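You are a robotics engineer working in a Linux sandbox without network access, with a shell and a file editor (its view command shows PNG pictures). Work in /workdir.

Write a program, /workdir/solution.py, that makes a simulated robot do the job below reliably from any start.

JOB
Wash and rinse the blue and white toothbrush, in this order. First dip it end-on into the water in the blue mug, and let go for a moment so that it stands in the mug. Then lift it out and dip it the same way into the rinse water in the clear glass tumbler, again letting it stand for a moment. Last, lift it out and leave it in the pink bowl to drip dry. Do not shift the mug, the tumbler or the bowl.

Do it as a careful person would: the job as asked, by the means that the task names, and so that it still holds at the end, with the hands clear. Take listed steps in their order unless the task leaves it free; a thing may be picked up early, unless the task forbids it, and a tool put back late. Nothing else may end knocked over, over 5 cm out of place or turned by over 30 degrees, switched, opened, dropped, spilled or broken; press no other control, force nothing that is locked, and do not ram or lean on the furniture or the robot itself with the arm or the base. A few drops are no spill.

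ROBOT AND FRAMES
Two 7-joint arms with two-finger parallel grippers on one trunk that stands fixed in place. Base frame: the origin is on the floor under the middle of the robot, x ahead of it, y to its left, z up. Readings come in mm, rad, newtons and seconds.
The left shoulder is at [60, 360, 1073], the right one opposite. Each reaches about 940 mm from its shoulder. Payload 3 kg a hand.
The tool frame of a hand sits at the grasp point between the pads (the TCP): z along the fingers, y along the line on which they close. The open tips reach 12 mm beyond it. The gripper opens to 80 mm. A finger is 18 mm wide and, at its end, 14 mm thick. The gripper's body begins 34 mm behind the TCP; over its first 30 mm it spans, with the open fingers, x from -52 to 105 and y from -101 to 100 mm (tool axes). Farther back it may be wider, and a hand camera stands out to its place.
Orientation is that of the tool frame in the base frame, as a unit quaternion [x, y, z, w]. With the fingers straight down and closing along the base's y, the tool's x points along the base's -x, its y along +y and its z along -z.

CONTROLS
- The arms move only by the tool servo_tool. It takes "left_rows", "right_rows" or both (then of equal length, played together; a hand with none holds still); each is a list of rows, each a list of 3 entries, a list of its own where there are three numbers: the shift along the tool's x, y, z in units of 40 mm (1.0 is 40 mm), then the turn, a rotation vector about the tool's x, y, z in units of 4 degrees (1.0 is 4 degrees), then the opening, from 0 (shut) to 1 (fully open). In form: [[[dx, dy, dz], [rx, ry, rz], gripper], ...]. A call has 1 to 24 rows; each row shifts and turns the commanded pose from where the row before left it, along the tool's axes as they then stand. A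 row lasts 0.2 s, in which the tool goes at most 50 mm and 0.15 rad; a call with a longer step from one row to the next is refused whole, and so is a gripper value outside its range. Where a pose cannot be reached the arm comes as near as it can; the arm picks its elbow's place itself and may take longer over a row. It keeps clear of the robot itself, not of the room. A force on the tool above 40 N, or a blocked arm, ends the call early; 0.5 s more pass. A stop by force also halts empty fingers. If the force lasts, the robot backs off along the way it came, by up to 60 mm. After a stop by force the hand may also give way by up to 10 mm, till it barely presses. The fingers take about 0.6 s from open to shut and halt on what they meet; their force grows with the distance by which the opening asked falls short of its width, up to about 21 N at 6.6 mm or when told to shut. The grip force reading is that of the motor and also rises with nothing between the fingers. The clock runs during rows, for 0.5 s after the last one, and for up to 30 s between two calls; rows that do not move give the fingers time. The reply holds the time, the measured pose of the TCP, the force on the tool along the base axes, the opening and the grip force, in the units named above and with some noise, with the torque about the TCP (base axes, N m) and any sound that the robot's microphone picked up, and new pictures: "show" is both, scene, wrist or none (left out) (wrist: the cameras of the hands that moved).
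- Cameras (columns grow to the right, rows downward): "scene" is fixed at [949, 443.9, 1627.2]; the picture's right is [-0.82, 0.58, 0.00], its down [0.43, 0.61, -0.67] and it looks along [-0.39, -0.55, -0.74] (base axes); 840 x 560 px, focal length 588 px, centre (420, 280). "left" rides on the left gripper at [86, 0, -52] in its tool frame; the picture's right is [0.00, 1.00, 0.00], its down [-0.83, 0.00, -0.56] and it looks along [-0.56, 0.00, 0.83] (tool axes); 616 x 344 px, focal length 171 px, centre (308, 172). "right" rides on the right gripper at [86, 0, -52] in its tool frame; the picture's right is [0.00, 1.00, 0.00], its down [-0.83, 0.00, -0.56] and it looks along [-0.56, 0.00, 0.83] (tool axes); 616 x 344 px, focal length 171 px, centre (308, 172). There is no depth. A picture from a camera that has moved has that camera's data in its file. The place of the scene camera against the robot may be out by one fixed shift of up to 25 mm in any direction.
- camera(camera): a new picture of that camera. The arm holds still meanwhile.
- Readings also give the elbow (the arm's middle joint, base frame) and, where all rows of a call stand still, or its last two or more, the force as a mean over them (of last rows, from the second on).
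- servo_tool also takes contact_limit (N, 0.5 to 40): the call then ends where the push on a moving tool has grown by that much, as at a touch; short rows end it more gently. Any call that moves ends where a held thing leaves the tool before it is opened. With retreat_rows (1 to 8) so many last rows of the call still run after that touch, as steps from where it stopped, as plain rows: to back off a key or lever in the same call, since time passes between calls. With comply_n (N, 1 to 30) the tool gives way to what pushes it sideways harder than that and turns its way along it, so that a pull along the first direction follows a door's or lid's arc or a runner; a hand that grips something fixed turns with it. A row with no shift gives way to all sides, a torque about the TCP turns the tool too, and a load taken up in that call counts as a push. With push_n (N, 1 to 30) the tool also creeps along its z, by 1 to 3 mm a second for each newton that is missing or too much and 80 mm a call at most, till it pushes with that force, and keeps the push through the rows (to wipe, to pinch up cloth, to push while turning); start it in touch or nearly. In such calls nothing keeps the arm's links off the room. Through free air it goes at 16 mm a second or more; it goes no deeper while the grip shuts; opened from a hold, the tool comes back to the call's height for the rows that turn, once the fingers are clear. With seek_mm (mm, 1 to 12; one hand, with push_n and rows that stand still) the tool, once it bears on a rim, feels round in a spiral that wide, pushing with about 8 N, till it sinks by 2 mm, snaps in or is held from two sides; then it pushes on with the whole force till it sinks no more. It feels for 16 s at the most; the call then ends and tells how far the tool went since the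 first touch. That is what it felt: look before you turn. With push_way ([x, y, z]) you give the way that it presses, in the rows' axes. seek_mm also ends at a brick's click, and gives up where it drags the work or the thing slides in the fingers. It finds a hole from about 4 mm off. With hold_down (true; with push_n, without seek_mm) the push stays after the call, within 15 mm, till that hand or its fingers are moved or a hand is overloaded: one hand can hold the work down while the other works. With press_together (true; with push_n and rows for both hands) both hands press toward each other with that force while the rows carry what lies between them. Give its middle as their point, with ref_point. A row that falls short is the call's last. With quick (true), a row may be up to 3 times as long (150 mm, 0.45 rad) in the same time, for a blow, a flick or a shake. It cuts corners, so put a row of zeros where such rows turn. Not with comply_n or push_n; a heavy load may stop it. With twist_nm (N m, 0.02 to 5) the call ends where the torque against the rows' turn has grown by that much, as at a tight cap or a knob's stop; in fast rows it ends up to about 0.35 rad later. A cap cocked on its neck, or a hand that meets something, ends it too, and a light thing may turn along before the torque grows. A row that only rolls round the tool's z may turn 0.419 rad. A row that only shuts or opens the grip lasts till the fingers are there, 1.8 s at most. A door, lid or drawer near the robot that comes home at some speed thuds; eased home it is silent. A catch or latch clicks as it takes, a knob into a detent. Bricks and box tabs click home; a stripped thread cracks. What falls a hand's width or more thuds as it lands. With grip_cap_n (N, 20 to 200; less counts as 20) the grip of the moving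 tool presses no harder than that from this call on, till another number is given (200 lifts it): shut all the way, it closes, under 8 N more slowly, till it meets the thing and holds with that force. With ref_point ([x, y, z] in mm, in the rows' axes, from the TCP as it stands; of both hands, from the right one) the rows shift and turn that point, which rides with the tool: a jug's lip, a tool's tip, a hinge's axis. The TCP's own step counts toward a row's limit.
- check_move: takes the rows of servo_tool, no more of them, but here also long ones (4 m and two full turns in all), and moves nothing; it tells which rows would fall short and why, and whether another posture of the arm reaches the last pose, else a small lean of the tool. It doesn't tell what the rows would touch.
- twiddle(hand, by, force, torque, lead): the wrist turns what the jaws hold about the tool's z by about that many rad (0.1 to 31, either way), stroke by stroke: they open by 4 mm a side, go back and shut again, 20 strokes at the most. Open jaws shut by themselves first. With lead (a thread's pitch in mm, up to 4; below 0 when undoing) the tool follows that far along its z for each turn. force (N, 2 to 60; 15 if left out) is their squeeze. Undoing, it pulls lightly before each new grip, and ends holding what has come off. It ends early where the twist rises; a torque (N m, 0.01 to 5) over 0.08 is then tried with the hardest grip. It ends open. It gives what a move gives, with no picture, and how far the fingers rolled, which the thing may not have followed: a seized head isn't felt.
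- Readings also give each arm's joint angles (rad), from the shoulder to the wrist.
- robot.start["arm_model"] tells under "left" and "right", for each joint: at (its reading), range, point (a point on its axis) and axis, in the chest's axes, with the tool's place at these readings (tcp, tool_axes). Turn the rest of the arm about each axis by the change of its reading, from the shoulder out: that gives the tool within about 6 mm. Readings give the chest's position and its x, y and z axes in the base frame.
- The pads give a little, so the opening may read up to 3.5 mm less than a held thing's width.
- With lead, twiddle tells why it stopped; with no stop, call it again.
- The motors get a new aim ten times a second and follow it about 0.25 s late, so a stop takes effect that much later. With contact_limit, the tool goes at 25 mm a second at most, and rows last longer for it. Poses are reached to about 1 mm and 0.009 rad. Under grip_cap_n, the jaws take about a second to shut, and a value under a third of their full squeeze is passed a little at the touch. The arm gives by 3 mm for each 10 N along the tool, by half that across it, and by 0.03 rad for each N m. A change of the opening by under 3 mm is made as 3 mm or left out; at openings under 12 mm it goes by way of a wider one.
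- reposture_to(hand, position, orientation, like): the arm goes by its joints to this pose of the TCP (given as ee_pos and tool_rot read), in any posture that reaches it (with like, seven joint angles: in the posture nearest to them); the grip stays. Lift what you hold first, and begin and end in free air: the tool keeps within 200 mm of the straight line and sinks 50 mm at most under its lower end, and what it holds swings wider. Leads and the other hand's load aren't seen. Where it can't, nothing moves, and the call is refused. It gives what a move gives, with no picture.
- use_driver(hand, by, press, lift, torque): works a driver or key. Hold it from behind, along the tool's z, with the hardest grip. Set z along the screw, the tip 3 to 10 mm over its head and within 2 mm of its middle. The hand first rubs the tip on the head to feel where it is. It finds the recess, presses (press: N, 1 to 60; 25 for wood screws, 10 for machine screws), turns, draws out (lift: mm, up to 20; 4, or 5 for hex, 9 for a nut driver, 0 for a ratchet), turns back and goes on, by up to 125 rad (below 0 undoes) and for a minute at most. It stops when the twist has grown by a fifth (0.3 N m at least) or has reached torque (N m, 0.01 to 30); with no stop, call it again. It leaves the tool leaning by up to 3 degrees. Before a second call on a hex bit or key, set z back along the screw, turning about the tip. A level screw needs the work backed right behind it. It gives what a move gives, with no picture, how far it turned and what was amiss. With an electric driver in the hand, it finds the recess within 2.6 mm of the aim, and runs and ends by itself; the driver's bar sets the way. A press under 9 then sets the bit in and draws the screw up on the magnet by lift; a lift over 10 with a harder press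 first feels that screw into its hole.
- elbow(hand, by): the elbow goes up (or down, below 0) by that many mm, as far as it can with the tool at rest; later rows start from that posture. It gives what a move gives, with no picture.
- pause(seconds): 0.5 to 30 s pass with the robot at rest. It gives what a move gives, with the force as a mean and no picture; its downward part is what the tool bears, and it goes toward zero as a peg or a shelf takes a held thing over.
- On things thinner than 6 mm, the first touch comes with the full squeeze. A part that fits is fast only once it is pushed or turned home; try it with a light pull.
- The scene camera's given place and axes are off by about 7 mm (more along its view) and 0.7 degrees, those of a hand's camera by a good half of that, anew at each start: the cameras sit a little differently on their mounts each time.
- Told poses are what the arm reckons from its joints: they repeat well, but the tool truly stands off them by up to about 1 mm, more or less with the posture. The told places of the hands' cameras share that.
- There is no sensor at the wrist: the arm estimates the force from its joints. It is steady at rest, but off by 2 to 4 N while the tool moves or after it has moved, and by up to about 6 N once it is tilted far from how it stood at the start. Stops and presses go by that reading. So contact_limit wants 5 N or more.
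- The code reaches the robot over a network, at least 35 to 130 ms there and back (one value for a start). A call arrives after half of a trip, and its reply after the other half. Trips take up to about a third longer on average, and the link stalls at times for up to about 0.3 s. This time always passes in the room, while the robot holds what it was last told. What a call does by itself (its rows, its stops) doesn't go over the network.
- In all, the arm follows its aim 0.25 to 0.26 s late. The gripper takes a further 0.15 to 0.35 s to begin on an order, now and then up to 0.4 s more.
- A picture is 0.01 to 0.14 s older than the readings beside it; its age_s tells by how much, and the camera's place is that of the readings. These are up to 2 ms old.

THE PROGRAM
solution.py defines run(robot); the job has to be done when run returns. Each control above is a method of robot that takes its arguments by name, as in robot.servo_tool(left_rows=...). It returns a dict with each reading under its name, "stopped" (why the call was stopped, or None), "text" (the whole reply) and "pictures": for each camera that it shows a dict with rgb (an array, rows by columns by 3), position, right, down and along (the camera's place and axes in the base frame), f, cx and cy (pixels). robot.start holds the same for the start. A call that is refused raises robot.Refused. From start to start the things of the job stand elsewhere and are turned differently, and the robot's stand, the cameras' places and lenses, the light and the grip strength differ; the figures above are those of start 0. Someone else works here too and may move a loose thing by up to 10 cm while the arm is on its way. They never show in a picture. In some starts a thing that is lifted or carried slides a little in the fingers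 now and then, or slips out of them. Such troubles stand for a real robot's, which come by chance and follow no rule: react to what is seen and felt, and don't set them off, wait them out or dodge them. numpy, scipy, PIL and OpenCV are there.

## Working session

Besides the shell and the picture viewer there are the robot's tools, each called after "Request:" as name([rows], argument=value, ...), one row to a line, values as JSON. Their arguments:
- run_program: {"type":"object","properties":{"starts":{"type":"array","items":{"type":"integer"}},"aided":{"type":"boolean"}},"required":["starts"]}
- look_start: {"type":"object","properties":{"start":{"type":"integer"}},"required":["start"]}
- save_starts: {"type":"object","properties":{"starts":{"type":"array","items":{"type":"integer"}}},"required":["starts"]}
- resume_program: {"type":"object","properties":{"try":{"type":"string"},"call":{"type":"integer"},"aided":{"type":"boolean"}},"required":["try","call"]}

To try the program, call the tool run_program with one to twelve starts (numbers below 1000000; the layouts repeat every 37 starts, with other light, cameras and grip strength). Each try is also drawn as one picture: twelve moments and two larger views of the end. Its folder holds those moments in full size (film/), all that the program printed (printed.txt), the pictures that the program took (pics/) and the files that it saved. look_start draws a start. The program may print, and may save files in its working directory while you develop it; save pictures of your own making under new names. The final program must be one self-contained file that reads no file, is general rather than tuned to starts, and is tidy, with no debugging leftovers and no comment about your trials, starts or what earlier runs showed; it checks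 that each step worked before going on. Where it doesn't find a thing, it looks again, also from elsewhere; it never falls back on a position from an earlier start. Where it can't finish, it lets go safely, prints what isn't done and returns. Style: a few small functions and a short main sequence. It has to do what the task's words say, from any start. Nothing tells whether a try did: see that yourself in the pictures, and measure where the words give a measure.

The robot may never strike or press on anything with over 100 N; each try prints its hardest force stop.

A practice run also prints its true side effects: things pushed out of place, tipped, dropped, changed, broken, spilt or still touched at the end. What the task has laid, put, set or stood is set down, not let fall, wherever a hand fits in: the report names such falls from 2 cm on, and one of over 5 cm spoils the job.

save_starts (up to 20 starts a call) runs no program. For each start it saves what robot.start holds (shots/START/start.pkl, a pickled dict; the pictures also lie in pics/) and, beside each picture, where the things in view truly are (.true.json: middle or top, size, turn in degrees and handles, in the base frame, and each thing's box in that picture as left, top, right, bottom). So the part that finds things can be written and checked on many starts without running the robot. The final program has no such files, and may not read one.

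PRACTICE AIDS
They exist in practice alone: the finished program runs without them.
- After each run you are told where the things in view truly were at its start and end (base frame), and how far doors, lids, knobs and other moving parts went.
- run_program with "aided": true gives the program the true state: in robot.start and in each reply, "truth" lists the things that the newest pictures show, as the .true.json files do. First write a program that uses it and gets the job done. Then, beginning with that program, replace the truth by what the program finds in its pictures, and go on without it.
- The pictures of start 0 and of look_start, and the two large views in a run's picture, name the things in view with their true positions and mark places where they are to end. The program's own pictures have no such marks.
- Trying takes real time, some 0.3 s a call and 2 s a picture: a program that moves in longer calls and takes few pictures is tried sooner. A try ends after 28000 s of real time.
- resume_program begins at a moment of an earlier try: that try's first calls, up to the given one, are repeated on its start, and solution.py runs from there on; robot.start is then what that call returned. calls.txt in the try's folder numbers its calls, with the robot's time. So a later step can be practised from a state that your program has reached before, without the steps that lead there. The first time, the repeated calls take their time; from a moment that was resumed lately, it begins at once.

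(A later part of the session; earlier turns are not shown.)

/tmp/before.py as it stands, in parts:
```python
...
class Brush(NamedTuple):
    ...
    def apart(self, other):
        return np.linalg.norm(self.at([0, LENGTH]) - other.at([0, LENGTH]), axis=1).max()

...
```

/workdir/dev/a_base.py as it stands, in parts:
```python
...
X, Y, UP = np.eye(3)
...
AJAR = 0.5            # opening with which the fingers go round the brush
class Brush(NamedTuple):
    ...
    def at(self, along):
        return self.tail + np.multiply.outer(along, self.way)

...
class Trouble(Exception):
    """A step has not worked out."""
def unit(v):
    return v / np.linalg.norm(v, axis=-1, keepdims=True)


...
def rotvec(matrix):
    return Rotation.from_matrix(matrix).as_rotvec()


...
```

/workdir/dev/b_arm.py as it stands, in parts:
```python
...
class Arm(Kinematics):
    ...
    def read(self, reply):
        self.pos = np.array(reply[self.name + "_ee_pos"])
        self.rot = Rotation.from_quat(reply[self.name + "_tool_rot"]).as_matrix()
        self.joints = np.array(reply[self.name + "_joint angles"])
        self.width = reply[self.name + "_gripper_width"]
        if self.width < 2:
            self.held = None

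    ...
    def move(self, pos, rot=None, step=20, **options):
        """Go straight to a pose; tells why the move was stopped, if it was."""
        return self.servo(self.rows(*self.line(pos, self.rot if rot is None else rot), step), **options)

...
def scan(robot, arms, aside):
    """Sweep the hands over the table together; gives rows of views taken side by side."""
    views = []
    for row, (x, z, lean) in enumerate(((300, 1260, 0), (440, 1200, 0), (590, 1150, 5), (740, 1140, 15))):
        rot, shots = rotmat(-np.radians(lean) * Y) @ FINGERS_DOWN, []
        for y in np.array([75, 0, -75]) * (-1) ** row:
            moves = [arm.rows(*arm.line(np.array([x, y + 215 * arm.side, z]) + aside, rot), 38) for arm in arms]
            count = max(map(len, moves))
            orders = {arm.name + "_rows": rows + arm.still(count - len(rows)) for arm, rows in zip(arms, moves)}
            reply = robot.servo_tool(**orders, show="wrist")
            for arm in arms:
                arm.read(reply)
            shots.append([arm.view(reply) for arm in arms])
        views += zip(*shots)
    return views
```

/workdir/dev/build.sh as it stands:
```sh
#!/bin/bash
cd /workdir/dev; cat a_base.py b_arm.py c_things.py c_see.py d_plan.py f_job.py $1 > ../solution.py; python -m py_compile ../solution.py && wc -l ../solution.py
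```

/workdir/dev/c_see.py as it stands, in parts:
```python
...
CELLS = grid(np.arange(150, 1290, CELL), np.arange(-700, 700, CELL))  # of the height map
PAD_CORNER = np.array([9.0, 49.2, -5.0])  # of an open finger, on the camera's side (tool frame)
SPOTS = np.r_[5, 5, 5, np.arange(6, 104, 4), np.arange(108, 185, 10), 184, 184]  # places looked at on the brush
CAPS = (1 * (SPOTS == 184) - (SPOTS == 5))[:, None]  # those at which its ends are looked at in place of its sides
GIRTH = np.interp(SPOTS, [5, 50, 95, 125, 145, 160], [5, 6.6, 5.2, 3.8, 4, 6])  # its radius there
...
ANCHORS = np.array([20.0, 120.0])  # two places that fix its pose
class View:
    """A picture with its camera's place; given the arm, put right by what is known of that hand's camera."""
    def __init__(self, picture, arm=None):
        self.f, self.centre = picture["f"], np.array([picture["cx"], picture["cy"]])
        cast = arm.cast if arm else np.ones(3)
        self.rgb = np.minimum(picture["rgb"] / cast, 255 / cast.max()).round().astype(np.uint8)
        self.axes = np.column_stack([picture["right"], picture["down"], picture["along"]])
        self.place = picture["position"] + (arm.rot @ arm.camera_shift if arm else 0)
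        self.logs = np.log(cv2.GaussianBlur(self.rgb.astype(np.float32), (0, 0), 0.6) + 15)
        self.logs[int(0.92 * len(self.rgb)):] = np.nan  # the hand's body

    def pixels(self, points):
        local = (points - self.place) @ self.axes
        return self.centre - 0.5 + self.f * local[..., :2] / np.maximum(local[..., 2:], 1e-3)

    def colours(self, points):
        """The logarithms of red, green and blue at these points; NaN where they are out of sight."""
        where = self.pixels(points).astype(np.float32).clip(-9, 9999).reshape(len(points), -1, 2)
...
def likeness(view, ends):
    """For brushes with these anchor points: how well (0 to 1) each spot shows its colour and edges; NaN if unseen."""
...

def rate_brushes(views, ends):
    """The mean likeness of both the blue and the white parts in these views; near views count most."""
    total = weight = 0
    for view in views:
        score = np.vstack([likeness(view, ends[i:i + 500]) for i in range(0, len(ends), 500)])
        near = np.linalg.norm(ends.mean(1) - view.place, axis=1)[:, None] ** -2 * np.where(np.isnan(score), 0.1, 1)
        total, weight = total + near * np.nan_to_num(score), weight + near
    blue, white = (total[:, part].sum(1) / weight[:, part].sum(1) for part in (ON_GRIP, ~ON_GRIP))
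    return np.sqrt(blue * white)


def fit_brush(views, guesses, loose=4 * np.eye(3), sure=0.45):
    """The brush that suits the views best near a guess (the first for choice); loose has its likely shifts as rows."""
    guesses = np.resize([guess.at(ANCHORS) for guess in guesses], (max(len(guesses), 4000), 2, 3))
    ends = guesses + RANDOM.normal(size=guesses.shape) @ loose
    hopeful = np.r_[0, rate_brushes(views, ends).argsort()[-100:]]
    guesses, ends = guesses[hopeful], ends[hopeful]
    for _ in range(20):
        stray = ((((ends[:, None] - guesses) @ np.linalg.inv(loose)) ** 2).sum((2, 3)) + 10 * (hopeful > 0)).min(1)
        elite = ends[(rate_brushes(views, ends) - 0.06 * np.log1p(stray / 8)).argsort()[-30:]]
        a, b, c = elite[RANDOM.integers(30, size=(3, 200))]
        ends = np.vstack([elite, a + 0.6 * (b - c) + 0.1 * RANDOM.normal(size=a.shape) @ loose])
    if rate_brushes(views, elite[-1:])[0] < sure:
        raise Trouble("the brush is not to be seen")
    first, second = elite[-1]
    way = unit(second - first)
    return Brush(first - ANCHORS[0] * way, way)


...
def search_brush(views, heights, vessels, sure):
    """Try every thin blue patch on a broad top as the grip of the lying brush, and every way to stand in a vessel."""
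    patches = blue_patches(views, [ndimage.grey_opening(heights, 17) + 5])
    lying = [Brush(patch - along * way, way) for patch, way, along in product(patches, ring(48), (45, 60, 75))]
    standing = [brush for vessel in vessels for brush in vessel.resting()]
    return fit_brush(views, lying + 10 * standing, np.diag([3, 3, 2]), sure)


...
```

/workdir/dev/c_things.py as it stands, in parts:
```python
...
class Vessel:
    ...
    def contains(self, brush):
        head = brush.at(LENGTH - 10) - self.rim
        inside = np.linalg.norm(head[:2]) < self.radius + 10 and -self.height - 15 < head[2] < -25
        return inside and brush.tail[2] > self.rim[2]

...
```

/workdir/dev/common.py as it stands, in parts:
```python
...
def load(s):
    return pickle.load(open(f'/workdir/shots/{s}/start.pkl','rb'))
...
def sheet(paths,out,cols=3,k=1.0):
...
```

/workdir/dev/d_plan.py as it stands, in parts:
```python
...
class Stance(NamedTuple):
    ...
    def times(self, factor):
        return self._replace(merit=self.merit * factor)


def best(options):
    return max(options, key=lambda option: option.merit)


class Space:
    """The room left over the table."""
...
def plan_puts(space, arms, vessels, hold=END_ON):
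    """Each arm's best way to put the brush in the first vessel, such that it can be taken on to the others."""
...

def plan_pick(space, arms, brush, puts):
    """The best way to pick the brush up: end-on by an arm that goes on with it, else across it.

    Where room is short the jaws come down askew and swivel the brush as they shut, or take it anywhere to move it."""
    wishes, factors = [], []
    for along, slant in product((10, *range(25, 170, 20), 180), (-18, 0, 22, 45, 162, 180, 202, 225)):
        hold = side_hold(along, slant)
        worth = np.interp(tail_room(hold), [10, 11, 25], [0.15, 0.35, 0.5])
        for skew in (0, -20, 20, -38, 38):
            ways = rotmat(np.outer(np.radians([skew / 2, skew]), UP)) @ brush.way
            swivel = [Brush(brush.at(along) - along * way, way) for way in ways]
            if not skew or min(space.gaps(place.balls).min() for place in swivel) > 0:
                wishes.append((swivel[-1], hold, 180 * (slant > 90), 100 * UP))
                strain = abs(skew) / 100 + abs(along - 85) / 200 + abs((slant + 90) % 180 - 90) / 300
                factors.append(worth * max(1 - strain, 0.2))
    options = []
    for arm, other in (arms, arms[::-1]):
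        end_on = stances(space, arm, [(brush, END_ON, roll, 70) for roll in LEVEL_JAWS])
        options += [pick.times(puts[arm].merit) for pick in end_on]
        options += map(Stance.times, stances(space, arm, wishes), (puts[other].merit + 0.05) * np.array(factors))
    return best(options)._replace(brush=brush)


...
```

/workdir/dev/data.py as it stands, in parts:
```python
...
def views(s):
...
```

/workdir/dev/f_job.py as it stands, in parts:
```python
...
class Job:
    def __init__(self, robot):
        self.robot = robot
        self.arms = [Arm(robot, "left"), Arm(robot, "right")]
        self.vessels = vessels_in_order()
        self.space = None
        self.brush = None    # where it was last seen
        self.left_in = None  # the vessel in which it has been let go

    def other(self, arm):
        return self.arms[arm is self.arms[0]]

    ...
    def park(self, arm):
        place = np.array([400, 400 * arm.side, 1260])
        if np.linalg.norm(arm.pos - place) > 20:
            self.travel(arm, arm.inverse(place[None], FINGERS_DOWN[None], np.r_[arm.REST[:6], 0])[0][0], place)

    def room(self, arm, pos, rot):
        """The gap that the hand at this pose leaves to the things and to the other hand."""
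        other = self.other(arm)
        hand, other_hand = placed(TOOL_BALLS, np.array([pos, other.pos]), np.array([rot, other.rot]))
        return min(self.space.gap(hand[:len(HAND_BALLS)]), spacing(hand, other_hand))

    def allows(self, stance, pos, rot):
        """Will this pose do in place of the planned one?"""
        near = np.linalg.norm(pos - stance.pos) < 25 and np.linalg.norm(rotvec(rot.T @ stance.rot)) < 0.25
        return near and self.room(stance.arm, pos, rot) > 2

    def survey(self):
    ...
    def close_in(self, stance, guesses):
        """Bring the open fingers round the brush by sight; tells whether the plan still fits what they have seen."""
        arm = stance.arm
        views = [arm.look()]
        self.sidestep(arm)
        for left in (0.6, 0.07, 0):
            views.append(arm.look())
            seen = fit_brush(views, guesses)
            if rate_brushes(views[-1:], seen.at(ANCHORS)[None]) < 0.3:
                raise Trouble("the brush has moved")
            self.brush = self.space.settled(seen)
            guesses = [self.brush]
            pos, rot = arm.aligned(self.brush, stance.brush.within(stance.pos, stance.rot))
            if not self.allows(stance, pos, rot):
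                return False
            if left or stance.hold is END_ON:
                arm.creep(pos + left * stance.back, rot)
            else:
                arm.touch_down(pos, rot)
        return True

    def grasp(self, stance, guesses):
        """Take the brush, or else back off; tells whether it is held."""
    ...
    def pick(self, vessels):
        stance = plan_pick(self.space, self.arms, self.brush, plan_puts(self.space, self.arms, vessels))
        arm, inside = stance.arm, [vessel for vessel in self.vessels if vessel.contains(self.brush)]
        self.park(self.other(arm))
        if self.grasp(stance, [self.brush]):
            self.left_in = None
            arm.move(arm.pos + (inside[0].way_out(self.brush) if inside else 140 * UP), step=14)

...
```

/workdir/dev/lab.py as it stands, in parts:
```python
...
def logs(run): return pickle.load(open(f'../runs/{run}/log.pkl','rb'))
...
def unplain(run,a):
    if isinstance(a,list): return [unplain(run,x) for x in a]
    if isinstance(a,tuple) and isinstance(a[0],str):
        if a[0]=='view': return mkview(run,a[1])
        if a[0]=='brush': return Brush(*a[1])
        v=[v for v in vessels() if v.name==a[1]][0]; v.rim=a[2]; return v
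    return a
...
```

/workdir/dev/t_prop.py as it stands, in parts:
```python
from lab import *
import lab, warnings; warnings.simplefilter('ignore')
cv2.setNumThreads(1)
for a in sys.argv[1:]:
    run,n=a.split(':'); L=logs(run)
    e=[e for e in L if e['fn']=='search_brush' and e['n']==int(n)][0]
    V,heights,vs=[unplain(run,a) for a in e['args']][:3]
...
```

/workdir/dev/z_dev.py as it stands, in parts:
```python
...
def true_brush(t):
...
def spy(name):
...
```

```bash
cd /workdir/dev; python - <<'E'
def sub(f,a,b):
    s=open(f).read(); assert s.count(a)==1,(f,a,s.count(a)); open(f,'w').write(s.replace(a,b))
sub('c_see.py','''PAD_CORNER = np.array([9.0, 49.2, -5.0])  # of an open finger, on the camera's side (tool frame)
''','''PAD_CORNER = np.array([9.0, 49.2, -5.0])  # of an open finger, on the camera's side (tool frame)
SHUT_FINGER = np.array([[x, y, z] for x in (-9, 9) for y, z in ((0, 12), (14, 12), (0, -7), (14, -34), (30, -34))])
''')
sub('c_see.py','''        self.logs[int(0.92 * len(self.rgb)):] = np.nan  # the hand's body
''','''        self.logs[int(0.92 * len(self.rgb)):] = np.nan  # the hand's body
        for side in (1, -1) if arm and not arm.held else ():
            self.hide(arm.pos + ((SHUT_FINGER + arm.width / 2 * Y) * [1, side, 1]) @ arm.rot.T)

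    def hide(self, corners):
        """Count what lies behind a thing with these corners as out of sight."""
        cv2.fillConvexPoly(self.logs, cv2.convexHull(self.pixels(corners).round().astype(np.int32)), (np.nan,) * 3)
''')
sub('c_see.py','''def rate_brushes(views, ends):''','''def belies(view, brush):
    """Does the view show something else where the brush should be in sight?"""
    score = likeness(view, brush.at(ANCHORS)[None])
    return np.nansum(score) < 0.4 * np.isfinite(score).sum()


def rate_brushes(views, ends):''')
sub('f_job.py','''            if rate_brushes(views[-1:], seen.at(ANCHORS)[None]) < 0.3:
''','''            if belies(views[-1], seen):
''')
sub('d_plan.py','''        return self._replace(merit=self.merit * factor)
''','''        return self._replace(merit=self.merit * factor)

    def near(self, pos, rot):
        return np.linalg.norm(pos - self.pos) < 25 and np.linalg.norm(rotvec(rot.T @ self.rot)) < 0.25
''')
sub('d_plan.py','''def plan_pick(space, arms, brush, puts):
    """The best way to pick the brush up: end-on by an arm that goes on with it, else across it.
''','''def plan_picks(space, arms, brush, puts):
    """The ways to pick the brush up: end-on by an arm that goes on with it, else across it.
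''')
sub('d_plan.py','''    return best(options)._replace(brush=brush)
''','''    return [option._replace(brush=brush) for option in options]
''')
sub('f_job.py','''        near = np.linalg.norm(pos - stance.pos) < 25 and np.linalg.norm(rotvec(rot.T @ stance.rot)) < 0.25
        return near and self.room(stance.arm, pos, rot) > 2
''','''        return stance.near(pos, rot) and self.room(stance.arm, pos, rot) > 2
''')
sub('f_job.py','''        stance = plan_pick(self.space, self.arms, self.brush, plan_puts(self.space, self.arms, vessels))
        arm, inside = stance.arm, [vessel for vessel in self.vessels if vessel.contains(self.brush)]
        self.park(self.other(arm))
        if self.grasp(stance, [self.brush]):
            self.left_in = None
''','''        """Take the brush up, for choice in a way that has not just failed."""
        picks = plan_picks(self.space, self.arms, self.brush, plan_puts(self.space, self.arms, vessels))
        stance = best(pick.times(0.4 ** sum(pick.near(old.pos, old.rot) for old in self.failed)) for pick in picks)
        arm, inside = stance.arm, [vessel for vessel in self.vessels if vessel.contains(self.brush)]
        self.park(self.other(arm))
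        self.failed.append(stance)
        if self.grasp(stance, [self.brush]):
            self.left_in, self.failed = None, []
''')
sub('f_job.py','''        self.left_in = None  # the vessel in which it has been let go
''','''        self.left_in = None  # the vessel in which it has been let go
        self.failed = []     # the stances tried since it was last picked up
''')
sub('b_arm.py','''    return views


''','''    return views

''') if open('b_arm.py').read().endswith('\n\n\n') else None
E
tail -c 60 b_arm.py | od -c | tail -4; head -c 80 c_things.py | od -c | head -2; ./build.sh z_dev.py; grep -n -B4 -- '-- vessels' ../solution.py; awk 'length>120' a_base.py b_arm.py c_things.py c_see.py d_plan.py f_job.py; cat t_search.py
```

```text
0000020                       v   i   e   w   s       +   =       z   i
0000040   p   (   *   s   h   o   t   s   )  \n                   r   e
0000060   t   u   r   n       v   i   e   w   s  \n  \n
0000074
0000000  \n  \n   #       -   -   -   -   -   -   -   -   -   -   -   -
0000020   -   -   -   -   -   -   -   -   -   -   -   -   -   -   -   -
1087 ../solution.py
260-    return views
261-
262-
263-
264:# ---------------------------------------------------------------- vessels
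from lab import *
for run in sys.argv[1:]:
    V,T=old_views(int(run)) if run.isdigit() else scan_views(run); t0=time.time(); O=vessels()
    if run.isdigit(): rows=[V[i:i+3] for i in range(0,18,3)]; r=relief([cloud(*p) for row in rows for p in zip(row,row[1:])])
    else: r=[e for e in logs(run) if e['fn']=='relief'][0]['out']
    sp=Space(*r)
    for v in O: v.rim=true_rim(T,v.name); sp.add(v)
    t=true_brush(T['toothbrush']); out=[]
    for W in (V,[V[4],V[-8]]):
        try: b=search_brush(W,sp.heights,O); out+=[(b.at([0,190])-t.at([0,190])).round(0).tolist()]
        except Trouble: out+=['none']
        out+=[np.round(fit_brush.score,2)]
    # without the brush
    for w in V:
        uv=w.pixels(t.at(np.array([-5,195]))); m=np.zeros(w.rgb.shape[:2],'u1'); cv2.line(m,*[tuple(np.clip(p,-5000,5000).astype(int).tolist()) for p in uv],1,14); w.logs[m>0]=np.log(np.array([120,80,60]))
    for W in (V,[V[4],V[-8]]):
        try: b=search_brush(W,sp.heights,O)
        except Trouble: pass
        out+=['FP %.2f'%fit_brush.score]
    print(run[-3:],'table %.1f'%r[0],*out,'t %.0f'%(time.time()-t0),flush=True)
```

```bash
cd /workdir/dev; python - <<'E'
s=open('b_arm.py').read().rstrip('\n')+'\n'; open('b_arm.py','w').write(s)
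E
cat > t_again.py <<'E'
from lab import *
import warnings; warnings.simplefilter('ignore')
for run in sys.argv[1:]:
    H=None; out=[]
    for e in logs(run):
        if e['fn']=='relief': H=Space(*e['out'])
        if e['fn']=='search_brush' and 'toothbrush' in e['T']:
            V=unplain(run,e['args'][0]); O=unplain(run,e['args'][2]); t=true_brush(e['T']['toothbrush'])
            b=search_brush(V,e['args'][1],O,0); o=e['out'] and unplain(run,e['out'])
            out.append('%s%d old %s new %.2f err %.0f'%(e['stage'][1:2],e['n'],o and '%.0f'%o.apart(t),rate_brushes(V,b.at(ANCHORS)[None])[0],b.apart(t)))
    print(run,' | '.join(out),flush=True)
E
ls -d ../runs/0{16,17,21}*/log.pkl | cut -d/ -f3 | OMP_NUM_THREADS=1 timeout 570 xargs -n1 -P2 python t_again.py
cat > z_resume.py <<'E'


class Resumed:
    def __init__(s, robot):
        s._r = robot; s.start = pickle.load(open('/workdir/shots/1026/start.pkl', 'rb')); s.Refused = robot.Refused
    def __getattr__(s, name): return getattr(s._r, name)
_job_init = Job.__init__
def _ji(self, robot):
    _job_init(self, robot)
    r = robot.pause(seconds=0.5)
    for arm in self.arms: arm.read(r); arm.opening = AJAR
    a = self.arms[1]; a.move(a.pos + 250 * UP)
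Job.__init__ = _ji
_run2 = run
def run(robot): _run2(Resumed(robot))
E
./build.sh "z_dev.py z_resume.py"
```

```text
016_start120 s12 old 6 new 0.60 err 6 | g24 old 8 new 0.88 err 7
016_start124 s12 old 5 new 0.76 err 5
016_start127 s12 old 5 new 0.83 err 5
016_start128 s12 old 8 new 0.84 err 8
016_start131 s12 old 3 new 0.78 err 3
016_start129 s12 old 6 new 0.72 err 6 | g29 old 2 new 0.94 err 2
016_start134 s12 old 4 new 0.67 err 3
016_start133 s12 old 3 new 0.84 err 2 | g28 old 3 new 0.96 err 3
017_start315 s12 old 7 new 0.73 err 7 | g31 old 3 new 0.94 err 3
017_start321 s12 old 2 new 0.83 err 2 | g29 old 3 new 0.90 err 3 | g63 old 11 new 0.81 err 10
017_start311 s12 old 5 new 0.73 err 5 | g24 old 4 new 0.95 err 4 | g100 old 455 new 0.43 err 435 | s119 old None new 0.28 err 536 | s133 old None new 0.28 err 527 | s147 old None new 0.31 err 567 | s161 old None new 0.28 err 535
017_start326 s12 old 5 new 0.69 err 5 | g32 old 8 new 0.87 err 6 | g88 old 7 new 0.85 err 8
017_start323 s12 old 4 new 0.78 err 4 | s64 old 4 new 0.60 err 4 | s100 old 4 new 0.66 err 4 | s136 old 4 new 0.58 err 4
017_start329 s12 old 4 new 0.79 err 3 | g31 old 3 new 0.91 err 3
017_start331 s12 old 3 new 0.81 err 3 | g24 old 10 new 0.93 err 5 | g100 old 6 new 0.62 err 160
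017_start328 s12 old 5 new 0.82 err 5 | s64 old 4 new 0.54 err 4 | s99 old 4 new 0.68 err 4 | s135 old 5 new 0.60 err 5
017_start361 s12 old 2 new 0.70 err 2 | g69 old 3 new 0.83 err 3
017_start343 s12 old 5 new 0.79 err 5 | g47 old 776 new 0.35 err 686 | s60 old 5 new 0.68 err 4 | g81 old 3 new 0.87 err 3
021_start1026 s12 old 3 new 0.82 err 3
1101 ../solution.py
```

Request:
save_starts(starts=[1026])

```text
shots/1026: start.pkl, pics/000_scene.true.json, pics/000_right.true.json, pics/000_left.true.json
```

```bash
cd /workdir/dev; cat > /tmp/g.py <<'E'
import sys; sys.path.insert(0,'/workdir/dev')
from lab import *
import warnings; warnings.simplefilter('ignore')
run='017_start331'; e=[e for e in logs(run) if e['fn']=='search_brush' and e['n']==100][0]
O=unplain(run,e['args'][2]); t=true_brush(e['T']['toothbrush']); hide=View.hide
for mode in('mask','none'):
    View.hide=hide if mode=='mask' else lambda *a:None
    V=unplain(run,e['args'][0]); print(mode,'true',t,rate_brushes(V,t.at(ANCHORS)[None]))
    for i in range(4):
        b=search_brush(V,e['args'][1],O,0); print(b.tail.round(),b.way.round(2),rate_brushes(V,b.at(ANCHORS)[None]).round(2),round(b.apart(t)))
        if mode=='mask' and (i==0 or b.apart(t)>keep.apart(t)): keep=b
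ims=[]
for v in V:
    im=v.rgb.copy()
    for b,col in((t,(0,255,0)),(keep,(255,0,0))):
        for p in v.pixels(b.at(np.array([0,24,95,190]))): cv2.circle(im,tuple(int(x) for x in p.clip(-999,999)),2,col,-1)
    ims.append(im)
common.sheet(ims,'z.jpg',2,1.5)
E
OMP_NUM_THREADS=1 python /tmp/g.py
```

```text
mask true Brush(tail=array([713.48478011,  12.65740293, 909.28099288]), way=array([ 0.74597322, -0.25668211, -0.61452278])) [0.73293568]
[713.  13. 912.] [ 0.75 -0.23 -0.62] [0.87] 5
[714.  12. 915.] [ 0.74 -0.23 -0.63] [0.88] 6
[715.  65. 758.] [ 0.86 -0.51 -0.04] [0.62] 160
[719.   9. 914.] [ 0.69 -0.18 -0.7 ] [0.77] 18
none true Brush(tail=array([713.48478011,  12.65740293, 909.28099288]), way=array([ 0.74597322, -0.25668211, -0.61452278])) [0.73293568]
[713.  12. 915.] [ 0.74 -0.23 -0.63] [0.88] 6
[717.  14. 914.] [ 0.7  -0.21 -0.68] [0.82] 14
[714.  12. 914.] [ 0.74 -0.24 -0.62] [0.88] 5
[715.  65. 758.] [ 0.86 -0.51 -0.04] [0.62] 160
```

View /workdir/dev/z.jpg

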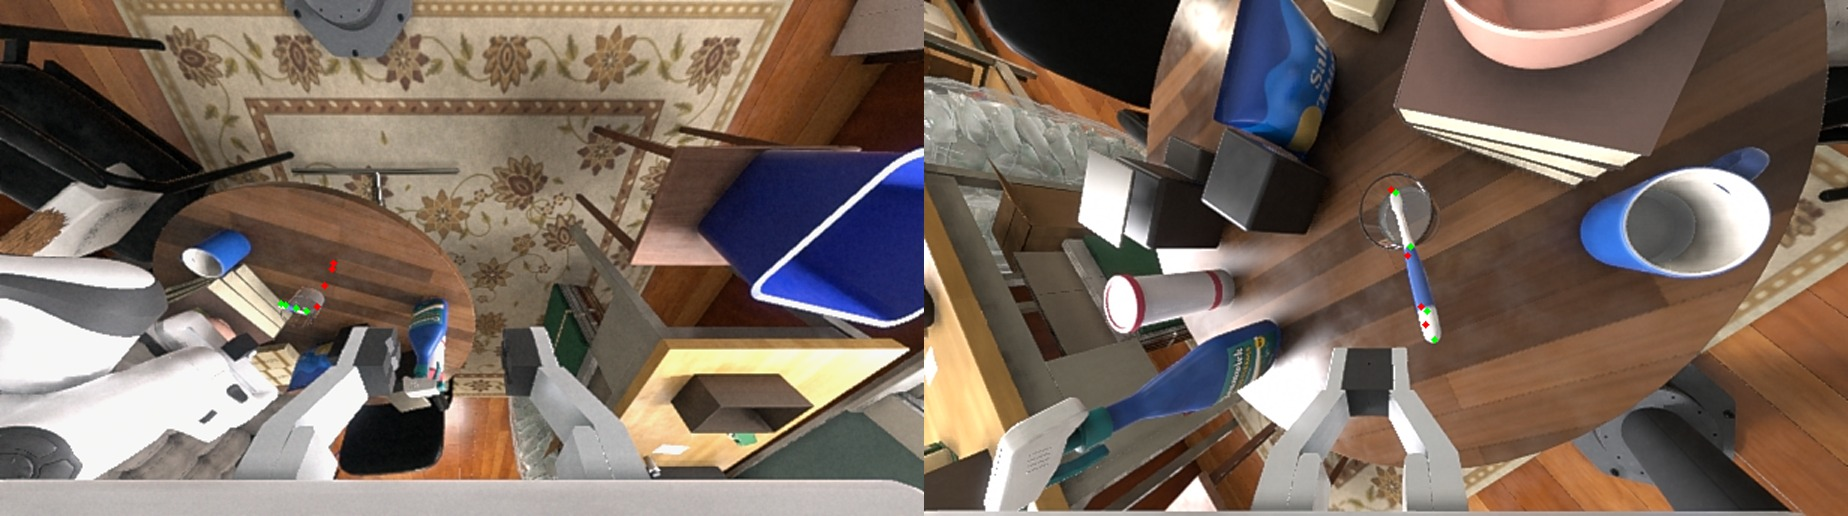

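```bash
cd /workdir/dev; python - <<'E'
def sub(f,a,b):
    s=open(f).read(); assert s.count(a)==1,(f,a,s.count(a)); open(f,'w').write(s.replace(a,b))
sub('c_see.py','''def fit_brush(views, guesses''','''def surest(views, brushes, sure):
    """The one of these brushes that suits the views best, if its rating is at least sure."""
    ratings = rate_brushes(views, np.array([brush.at(ANCHORS) for brush in brushes]))
    if ratings.max() < sure:
        raise Trouble("the brush is not to be seen")
    return brushes[ratings.argmax()]


def fit_brush(views, guesses''')
sub('c_see.py','''    if rate_brushes(views, elite[-1:])[0] < sure:
        raise Trouble("the brush is not to be seen")
    first, second = elite[-1]
    way = unit(second - first)
    return Brush(first - ANCHORS[0] * way, way)
''','''    first, second = elite[-1]
    way = unit(second - first)
    return surest(views, [Brush(first - ANCHORS[0] * way, way)], sure)
''')
sub('c_see.py','''    return fit_brush(views, lying + 10 * standing, np.diag([3, 3, 2]), sure)
''','''    fits = [fit_brush(views, lying, np.diag([3, 3, 2]), sure=0), fit_brush(views, standing, 5 * np.eye(3), sure=0)]
    return surest(views, fits, sure)
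''')
s=open('t_again.py').read()
s=s.replace("b=search_brush(V,e['args'][1],O,0);","b=search_brush(V,e['args'][1],O,0); R=rate_brushes(V,np.array([f.at(ANCHORS) for f in LAST])).round(2);")
s=s.replace("for run in sys.argv","import lab\n_s=lab.surest; LAST=[]\ndef spy(v,b,s): LAST[:]=b; return _s(v,b,s)\nlab.surest=spy\nfor run in sys.argv")
s=s.replace("new %.2f","new %s").replace("rate_brushes(V,b.at(ANCHORS)[None])[0]","R")
open('t_again.py','w').write(s)
E
OMP_NUM_THREADS=1 python /tmp/g.py; ls -d ../runs/0{16,17,21}*/log.pkl | cut -d/ -f3 | OMP_NUM_THREADS=1 timeout 500 xargs -n1 -P2 python t_again.py;  ./build.sh "z_dev.py z_resume.py"
```

```text
mask true Brush(tail=array([713.48478011,  12.65740293, 909.28099288]), way=array([ 0.74597322, -0.25668211, -0.61452278])) [0.73293568]
[713.  11. 915.] [ 0.74 -0.23 -0.63] [0.88] 6
[713.  12. 915.] [ 0.74 -0.23 -0.63] [0.88] 6
[713.  12. 915.] [ 0.74 -0.23 -0.63] [0.88] 6
[714.  12. 915.] [ 0.75 -0.23 -0.62] [0.88] 6
none true Brush(tail=array([713.48478011,  12.65740293, 909.28099288]), way=array([ 0.74597322, -0.25668211, -0.61452278])) [0.73293568]
[713.  12. 915.] [ 0.74 -0.24 -0.63] [0.88] 6
[713.  12. 915.] [ 0.75 -0.24 -0.62] [0.88] 6
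[713.  12. 914.] [ 0.75 -0.24 -0.62] [0.88] 5
[714.  12. 915.] [ 0.74 -0.23 -0.63] [0.88] 6
016_start124 s12 old 5 new [0.76 0.3 ] err 5
016_start120 s12 old 6 new [0.6  0.26] err 6 | g24 old 8 new [0.88 0.4 ] err 8
016_start127 s12 old 5 new [0.83 0.35] err 5
016_start128 s12 old 8 new [0.84 0.35] err 9
016_start131 s12 old 3 new [0.78 0.27] err 4
016_start129 s12 old 6 new [0.72 0.26] err 6 | g29 old 2 new [0.94 0.35] err 2
016_start134 s12 old 4 new [0.67 0.35] err 4
016_start133 s12 old 3 new [0.84 0.22] err 3 | g28 old 3 new [0.96 0.01] err 3
017_start315 s12 old 7 new [0.73 0.3 ] err 7 | g31 old 3 new [0.94 0.41] err 3
017_start321 s12 old 2 new [0.83 0.3 ] err 2 | g29 old 3 new [0.9  0.47] err 3 | g63 old 11 new [0.55 0.81] err 11
017_start311 s12 old 5 new [0.73 0.3 ] err 5 | g24 old 4 new [0.95 0.41] err 4 | g100 old 455 new [0.43 0.52] err 449 | s119 old None new [0.29 0.36] err 442 | s133 old None new [0.28 0.3 ] err 449 | s147 old None new [0.3  0.35] err 418 | s161 old None new [0.3  0.29] err 562
017_start326 s12 old 5 new [0.69 0.3 ] err 5 | g32 old 8 new [0.87 0.11] err 8 | g88 old 7 new [0.86 0.42] err 7
017_start323 s12 old 4 new [0.78 0.28] err 4 | s64 old 4 new [0.29 0.6 ] err 4 | s100 old 4 new [0.28 0.66] err 4 | s136 old 4 new [0.29 0.59] err 5
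017_start329 s12 old 4 new [0.79 0.3 ] err 3 | g31 old 3 new [0.91 0.54] err 3
017_start331 s12 old 3 new [0.81 0.31] err 3 | g24 old 10 new [0.93 0.47] err 5 | g100 old 6 new [0.62 0.88] err 6
017_start328 s12 old 5 new [0.82 0.33] err 5 | s64 old 4 new [0.3  0.54] err 6 | s99 old 4 new [0.3  0.69] err 6 | s135 old 5 new [0.31 0.6 ] err 5
017_start343 s12 old 5 new [0.79 0.3 ] err 5 | g47 old 776 new [0.36 0.3 ] err 777 | s60 old 5 new [0.68 0.29] err 4 | g81 old 3 new [0.87 0.  ] err 3
017_start361 s12 old 2 new [0.7  0.29] err 2 | g69 old 3 new [0.57 0.83] err 3
021_start1026 s12 old 3 new [0.82 0.42] err 3
1108 ../solution.py
```

```bash
cd /workdir/dev; python - <<'E'
def sub(f,a,b):
    s=open(f).read(); assert s.count(a)==1,(f,a,s.count(a)); open(f,'w').write(s.replace(a,b))
sub('c_see.py','''    """The one of these brushes that suits the views best, if its rating is at least sure."""
    ratings = rate_brushes(views, np.array([brush.at(ANCHORS) for brush in brushes]))
    if ratings.max() < sure:
        raise Trouble("the brush is not to be seen")
    return brushes[ratings.argmax()]
''','''    """The one of these brushes whose rating lies farthest over the least that it needs."""
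    margins = rate_brushes(views, np.array([brush.at(ANCHORS) for brush in brushes])) - sure
    if margins.max() < 0:
        raise Trouble("the brush is not to be seen")
    return brushes[margins.argmax()]
''')
sub('c_see.py','''    return surest(views, fits, sure)
''','''    return surest(views, fits, [sure, sure + 0.07])  # the mug is blue and white too
''')
E
./build.sh "z_dev.py z_resume.py"
```

```text
1108 ../solution.py
```

Request:
resume_program(try="020_start1026", call=45, aided=true)

```text
start 1026: the program ran to its end; ended at 358 s after 97 calls; force stops 0; side effects: none; picture: runs/023_start1026/film.png
truly, at the start (base frame, mm): toothbrush middle [618.0, 2.0, 758.0], turned -106.0 degrees; mug middle [726.0, 17.0, 797.0], turned -175.0 degrees; tumbler middle [864.0, 183.0, 796.0], turned 48.0 degrees; pink bowl middle [835.0, -180.0, 899.0], turned 90.0 degrees; spray bottle trigger middle [857.0, 400.0, 975.0], turned to -0.0 degrees (shut 0.0, open 20.0)
truly, at the end (base frame, mm): toothbrush middle [797.0, -190.0, 922.0], turned 3.0 degrees; mug middle [726.0, 17.0, 797.0], turned -176.0 degrees; tumbler middle [864.0, 183.0, 796.0], turned 47.0 degrees; pink bowl middle [835.0, -180.0, 899.0], turned 90.0 degrees
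truly, parts that move: spray bottle trigger turns from 0 (shut) to 20 (open) degrees: -0 at the start, -0 to -0 on the way, -0 at the end; dial scale pan slides from -2 (shut) to 20 (open) mm: -0 at the start, -0 to -0 on the way, -0 at the end
The brush stands in the mug.
The brush stands in the tumbler.
The brush stands in the pink bowl.
surv pick hand put pick put pick put with
```

```bash
cd /workdir/dev; grep -v "^[0-9]* camera" ../runs/023_start1026/trace.txt | sed -n '1,4p;16,45p' | cut -c1-230; grep -n "search_brush" -A12 ../runs/023_start1026/trace.txt | head -0
```

```text
0 start 0.0 None ([558.0, 240.0, 1222.0], 80.1) ([513.0, -233.0, 1178.0], 80.1)
1 pause 116.5 None ([400.0, 401.0, 1259.0], 40.0) ([634.0, -127.0, 879.0], 40.0) ([674.0, -10.0, 754.0], -111.0, 0, [750.0, 767.0])
2 servo_tool 120.3 None ([400.0, 401.0, 1259.0], 40.0) ([634.0, -127.0, 1130.0], 40.0) ([674.0, -10.0, 754.0], -111.0, 0, [750.0, 767.0])
== /survey
13 servo_tool 144.1 None ([740.0, 215.0, 1140.0], 40.0) ([740.0, -214.0, 1140.0], 40.0) ([674.0, -10.0, 754.0], -111.0, 0, [750.0, 767.0])
14 servo_tool 145.8 None ([740.0, 290.0, 1140.0], 40.0) ([740.0, -141.0, 1140.0], 40.0) ([674.0, -10.0, 754.0], -111.0, 0, [750.0, 767.0])
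    find_vessel mug [743.  18. 844.] err [-1.5 -1.1 -1.1]
    find_vessel tumbler [864. 181. 841.] err [-0.2 -1.7 -1.1]
    find_vessel pink bowl [ 833. -181.  937.] err [-2.4 -0.6 -0.1]
    search_brush /survey 24 score 0.82 [693.  42. 753.] [-0.37 -0.93  0.  ] err [-1. -1. -1.] [-2. -1. -1.] [-2. -1. -1.]
== /pick
15 servo_tool 179.2 None ([400.0, 401.0, 1260.0], 40.0) ([740.0, -140.0, 1140.0], 40.0) ([674.0, -10.0, 754.0], -111.0, 0, [750.0, 767.0])
== /pick/grasp
== /pick/grasp/hover ('right', 0.02, array([ 633., -111.,  764.]), array([-157.,    0.,  -51.]), array([0.93, 0.  , 0.37]))
16 servo_tool 184.5 None ([400.0, 401.0, 1260.0], 40.0) ([633.0, -111.0, 865.0], 40.0) ([674.0, -10.0, 754.0], -111.0, 0, [750.0, 767.0])
18 servo_tool 186.4 None ([400.0, 401.0, 1260.0], 40.0) ([677.0, -98.0, 864.0], 40.0) ([674.0, -10.0, 754.0], -111.0, 0, [750.0, 767.0])
    fit_brush /pick/grasp 2 score 0.88 [693.  44. 757.] [-0.37 -0.93 -0.03] err [-1.  0.  2.] [-2.  1. -0.] [-2.  1. -3.]
20 servo_tool 190.6 None ([400.0, 401.0, 1260.0], 40.0) ([632.0, -110.0, 823.0], 40.0) ([674.0, -10.0, 754.0], -111.0, 0, [750.0, 767.0])
    fit_brush /pick/grasp 3 score 0.82 [693.  44. 756.] [-0.36 -0.93 -0.03] err [-2.  0.  1.] [-2.  0. -1.] [-2.  1. -3.]
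22 servo_tool 194.7 None ([400.0, 401.0, 1260.0], 40.0) ([633.0, -110.0, 771.0], 40.0) ([674.0, -10.0, 754.0], -111.0, 0, [750.0, 767.0])
    fit_brush /pick/grasp 4 score 0.76 [693.  44. 756.] [-0.36 -0.93 -0.03] err [-2.  0.  1.] [-2.  0. -1.] [-2.  1. -3.]
24 servo_tool 199.3 stopped in row 11 (right hand): the force on the tool changed by as much as was asked; the commanded pose now lies on the row's line, as far along as the tool got ([400.0, 401.0, 1260.0], 40.0) ([633.0, -110.0,
25 servo_tool 200.7 None ([400.0, 401.0, 1260.0], 40.0) ([633.0, -110.0, 766.0], 40.0) ([674.0, -10.0, 754.0], -111.0, 0, [750.0, 767.0])
26 servo_tool 202.3 None ([400.0, 401.0, 1260.0], 40.0) ([633.0, -110.0, 766.0], 12.1) ([612.0, -5.0, 759.0], -78.0, 4, [749.0, 774.0])
27 servo_tool 205.6 None ([400.0, 401.0, 1260.0], 40.0) ([633.0, -110.0, 905.0], 12.1) ([612.0, -5.0, 899.0], -78.0, 4, [889.0, 914.0])
== /hand_over
== /hand_over/hover ('right', 0.63, array([692.,  21., 962.]), array([-157.,    0.,  -51.]), array([0.93, 0.  , 0.37]))
28 servo_tool 210.3 None ([400.0, 401.0, 1260.0], 40.0) ([690.0, 29.0, 1031.0], 12.1) ([680.0, 133.0, 1052.0], -85.0, 17, [1009.0, 1081.0])
29 servo_tool 212.3 None ([400.0, 401.0, 1260.0], 40.0) ([692.0, 21.0, 961.0], 12.1) ([681.0, 126.0, 979.0], -84.0, 15, [940.0, 1006.0])
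== /hand_over/grasp
== /hand_over/grasp/hover ('left', 0.75, array([670., 158., 987.]), array([  2.,   0., -24.]), array([0., 0., 1.]))
30 servo_tool 216.5 None ([656.0, 234.0, 1008.0], 40.0) ([692.0, 21.0, 962.0], 12.1) ([681.0, 126.0, 979.0], -84.0, 15, [940.0, 1006.0])
32 servo_tool 218.5 None ([659.0, 223.0, 1051.0], 40.0) ([692.0, 21.0, 962.0], 12.1) ([681.0, 126.0, 979.0], -84.0, 15, [940.0, 1006.0])
    fit_brush /hand_over/grasp 2 score 0.79 [667. 186. 999.] [ 0.17 -0.94 -0.28] err [-6.  5.  4.] [-1.  7.  2.] [5. 8. 0.]
```

```bash
cd /workdir/dev; ./build.sh; python -m pyflakes ../solution.py 2>&1 | head; grep -n "pickle\|open(\|DEV" ../solution.py; diff final_v1.py ../solution.py
```

```text
996 ../solution.py
python3.13: No module named pyflakes
263d262
< 
311a311
> SHUT_FINGER = np.array([[x, y, z] for x in (-9, 9) for y, z in ((0, 12), (14, 12), (0, -7), (14, -34), (30, -34))])
329a330,335
>         for side in (1, -1) if arm and not arm.held else ():
>             self.hide(arm.pos + ((SHUT_FINGER + arm.width / 2 * Y) * [1, side, 1]) @ arm.rot.T)
> 
>     def hide(self, corners):
>         """Count what lies behind a thing with these corners as out of sight."""
>         cv2.fillConvexPoly(self.logs, cv2.convexHull(self.pixels(corners).round().astype(np.int32)), (np.nan,) * 3)
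359a366,371
> def belies(view, brush):
>     """Does the view show something else where the brush should be in sight?"""
>     score = likeness(view, brush.at(ANCHORS)[None])
>     return np.nansum(score) < 0.4 * np.isfinite(score).sum()
> 
> 
370a383,390
> def surest(views, brushes, sure):
>     """The one of these brushes whose rating lies farthest over the least that it needs."""
>     margins = rate_brushes(views, np.array([brush.at(ANCHORS) for brush in brushes])) - sure
>     if margins.max() < 0:
>         raise Trouble("the brush is not to be seen")
>     return brushes[margins.argmax()]
> 
> 
382,383d401
<     if rate_brushes(views, elite[-1:])[0] < sure:
<         raise Trouble("the brush is not to be seen")
386c404
<     return Brush(first - ANCHORS[0] * way, way)
---
>     return surest(views, [Brush(first - ANCHORS[0] * way, way)], sure)
403c421,422
<     return fit_brush(views, lying + 10 * standing, np.diag([3, 3, 2]), sure)
---
>     fits = [fit_brush(views, lying, np.diag([3, 3, 2]), sure=0), fit_brush(views, standing, 5 * np.eye(3), sure=0)]
>     return surest(views, fits, [sure, sure + 0.07])  # the mug is blue and white too
538a558,560
>     def near(self, pos, rot):
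>         return np.linalg.norm(pos - self.pos) < 25 and np.linalg.norm(rotvec(rot.T @ self.rot)) < 0.25
> 
675,676c697,698
< def plan_pick(space, arms, brush, puts):
<     """The best way to pick the brush up: end-on by an arm that goes on with it, else across it.
---
> def plan_picks(space, arms, brush, puts):
>     """The ways to pick the brush up: end-on by an arm that goes on with it, else across it.
695c717
<     return best(options)._replace(brush=brush)
---
>     return [option._replace(brush=brush) for option in options]
744a767
>         self.failed = []     # the stances tried since it was last picked up
782,783c805
<         near = np.linalg.norm(pos - stance.pos) < 25 and np.linalg.norm(rotvec(rot.T @ stance.rot)) < 0.25
<         return near and self.room(stance.arm, pos, rot) > 2
---
>         return stance.near(pos, rot) and self.room(stance.arm, pos, rot) > 2
823c845
<             if rate_brushes(views[-1:], seen.at(ANCHORS)[None]) < 0.3:
---
>             if belies(views[-1], seen):
853c875,877
<         stance = plan_pick(self.space, self.arms, self.brush, plan_puts(self.space, self.arms, vessels))
---
>         """Take the brush up, for choice in a way that has not just failed."""
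>         picks = plan_picks(self.space, self.arms, self.brush, plan_puts(self.space, self.arms, vessels))
>         stance = best(pick.times(0.4 ** sum(pick.near(old.pos, old.rot) for old in self.failed)) for pick in picks)
855a880
>         self.failed.append(stance)
857c882
<             self.left_in = None
---
>             self.left_in, self.failed = None, []
```

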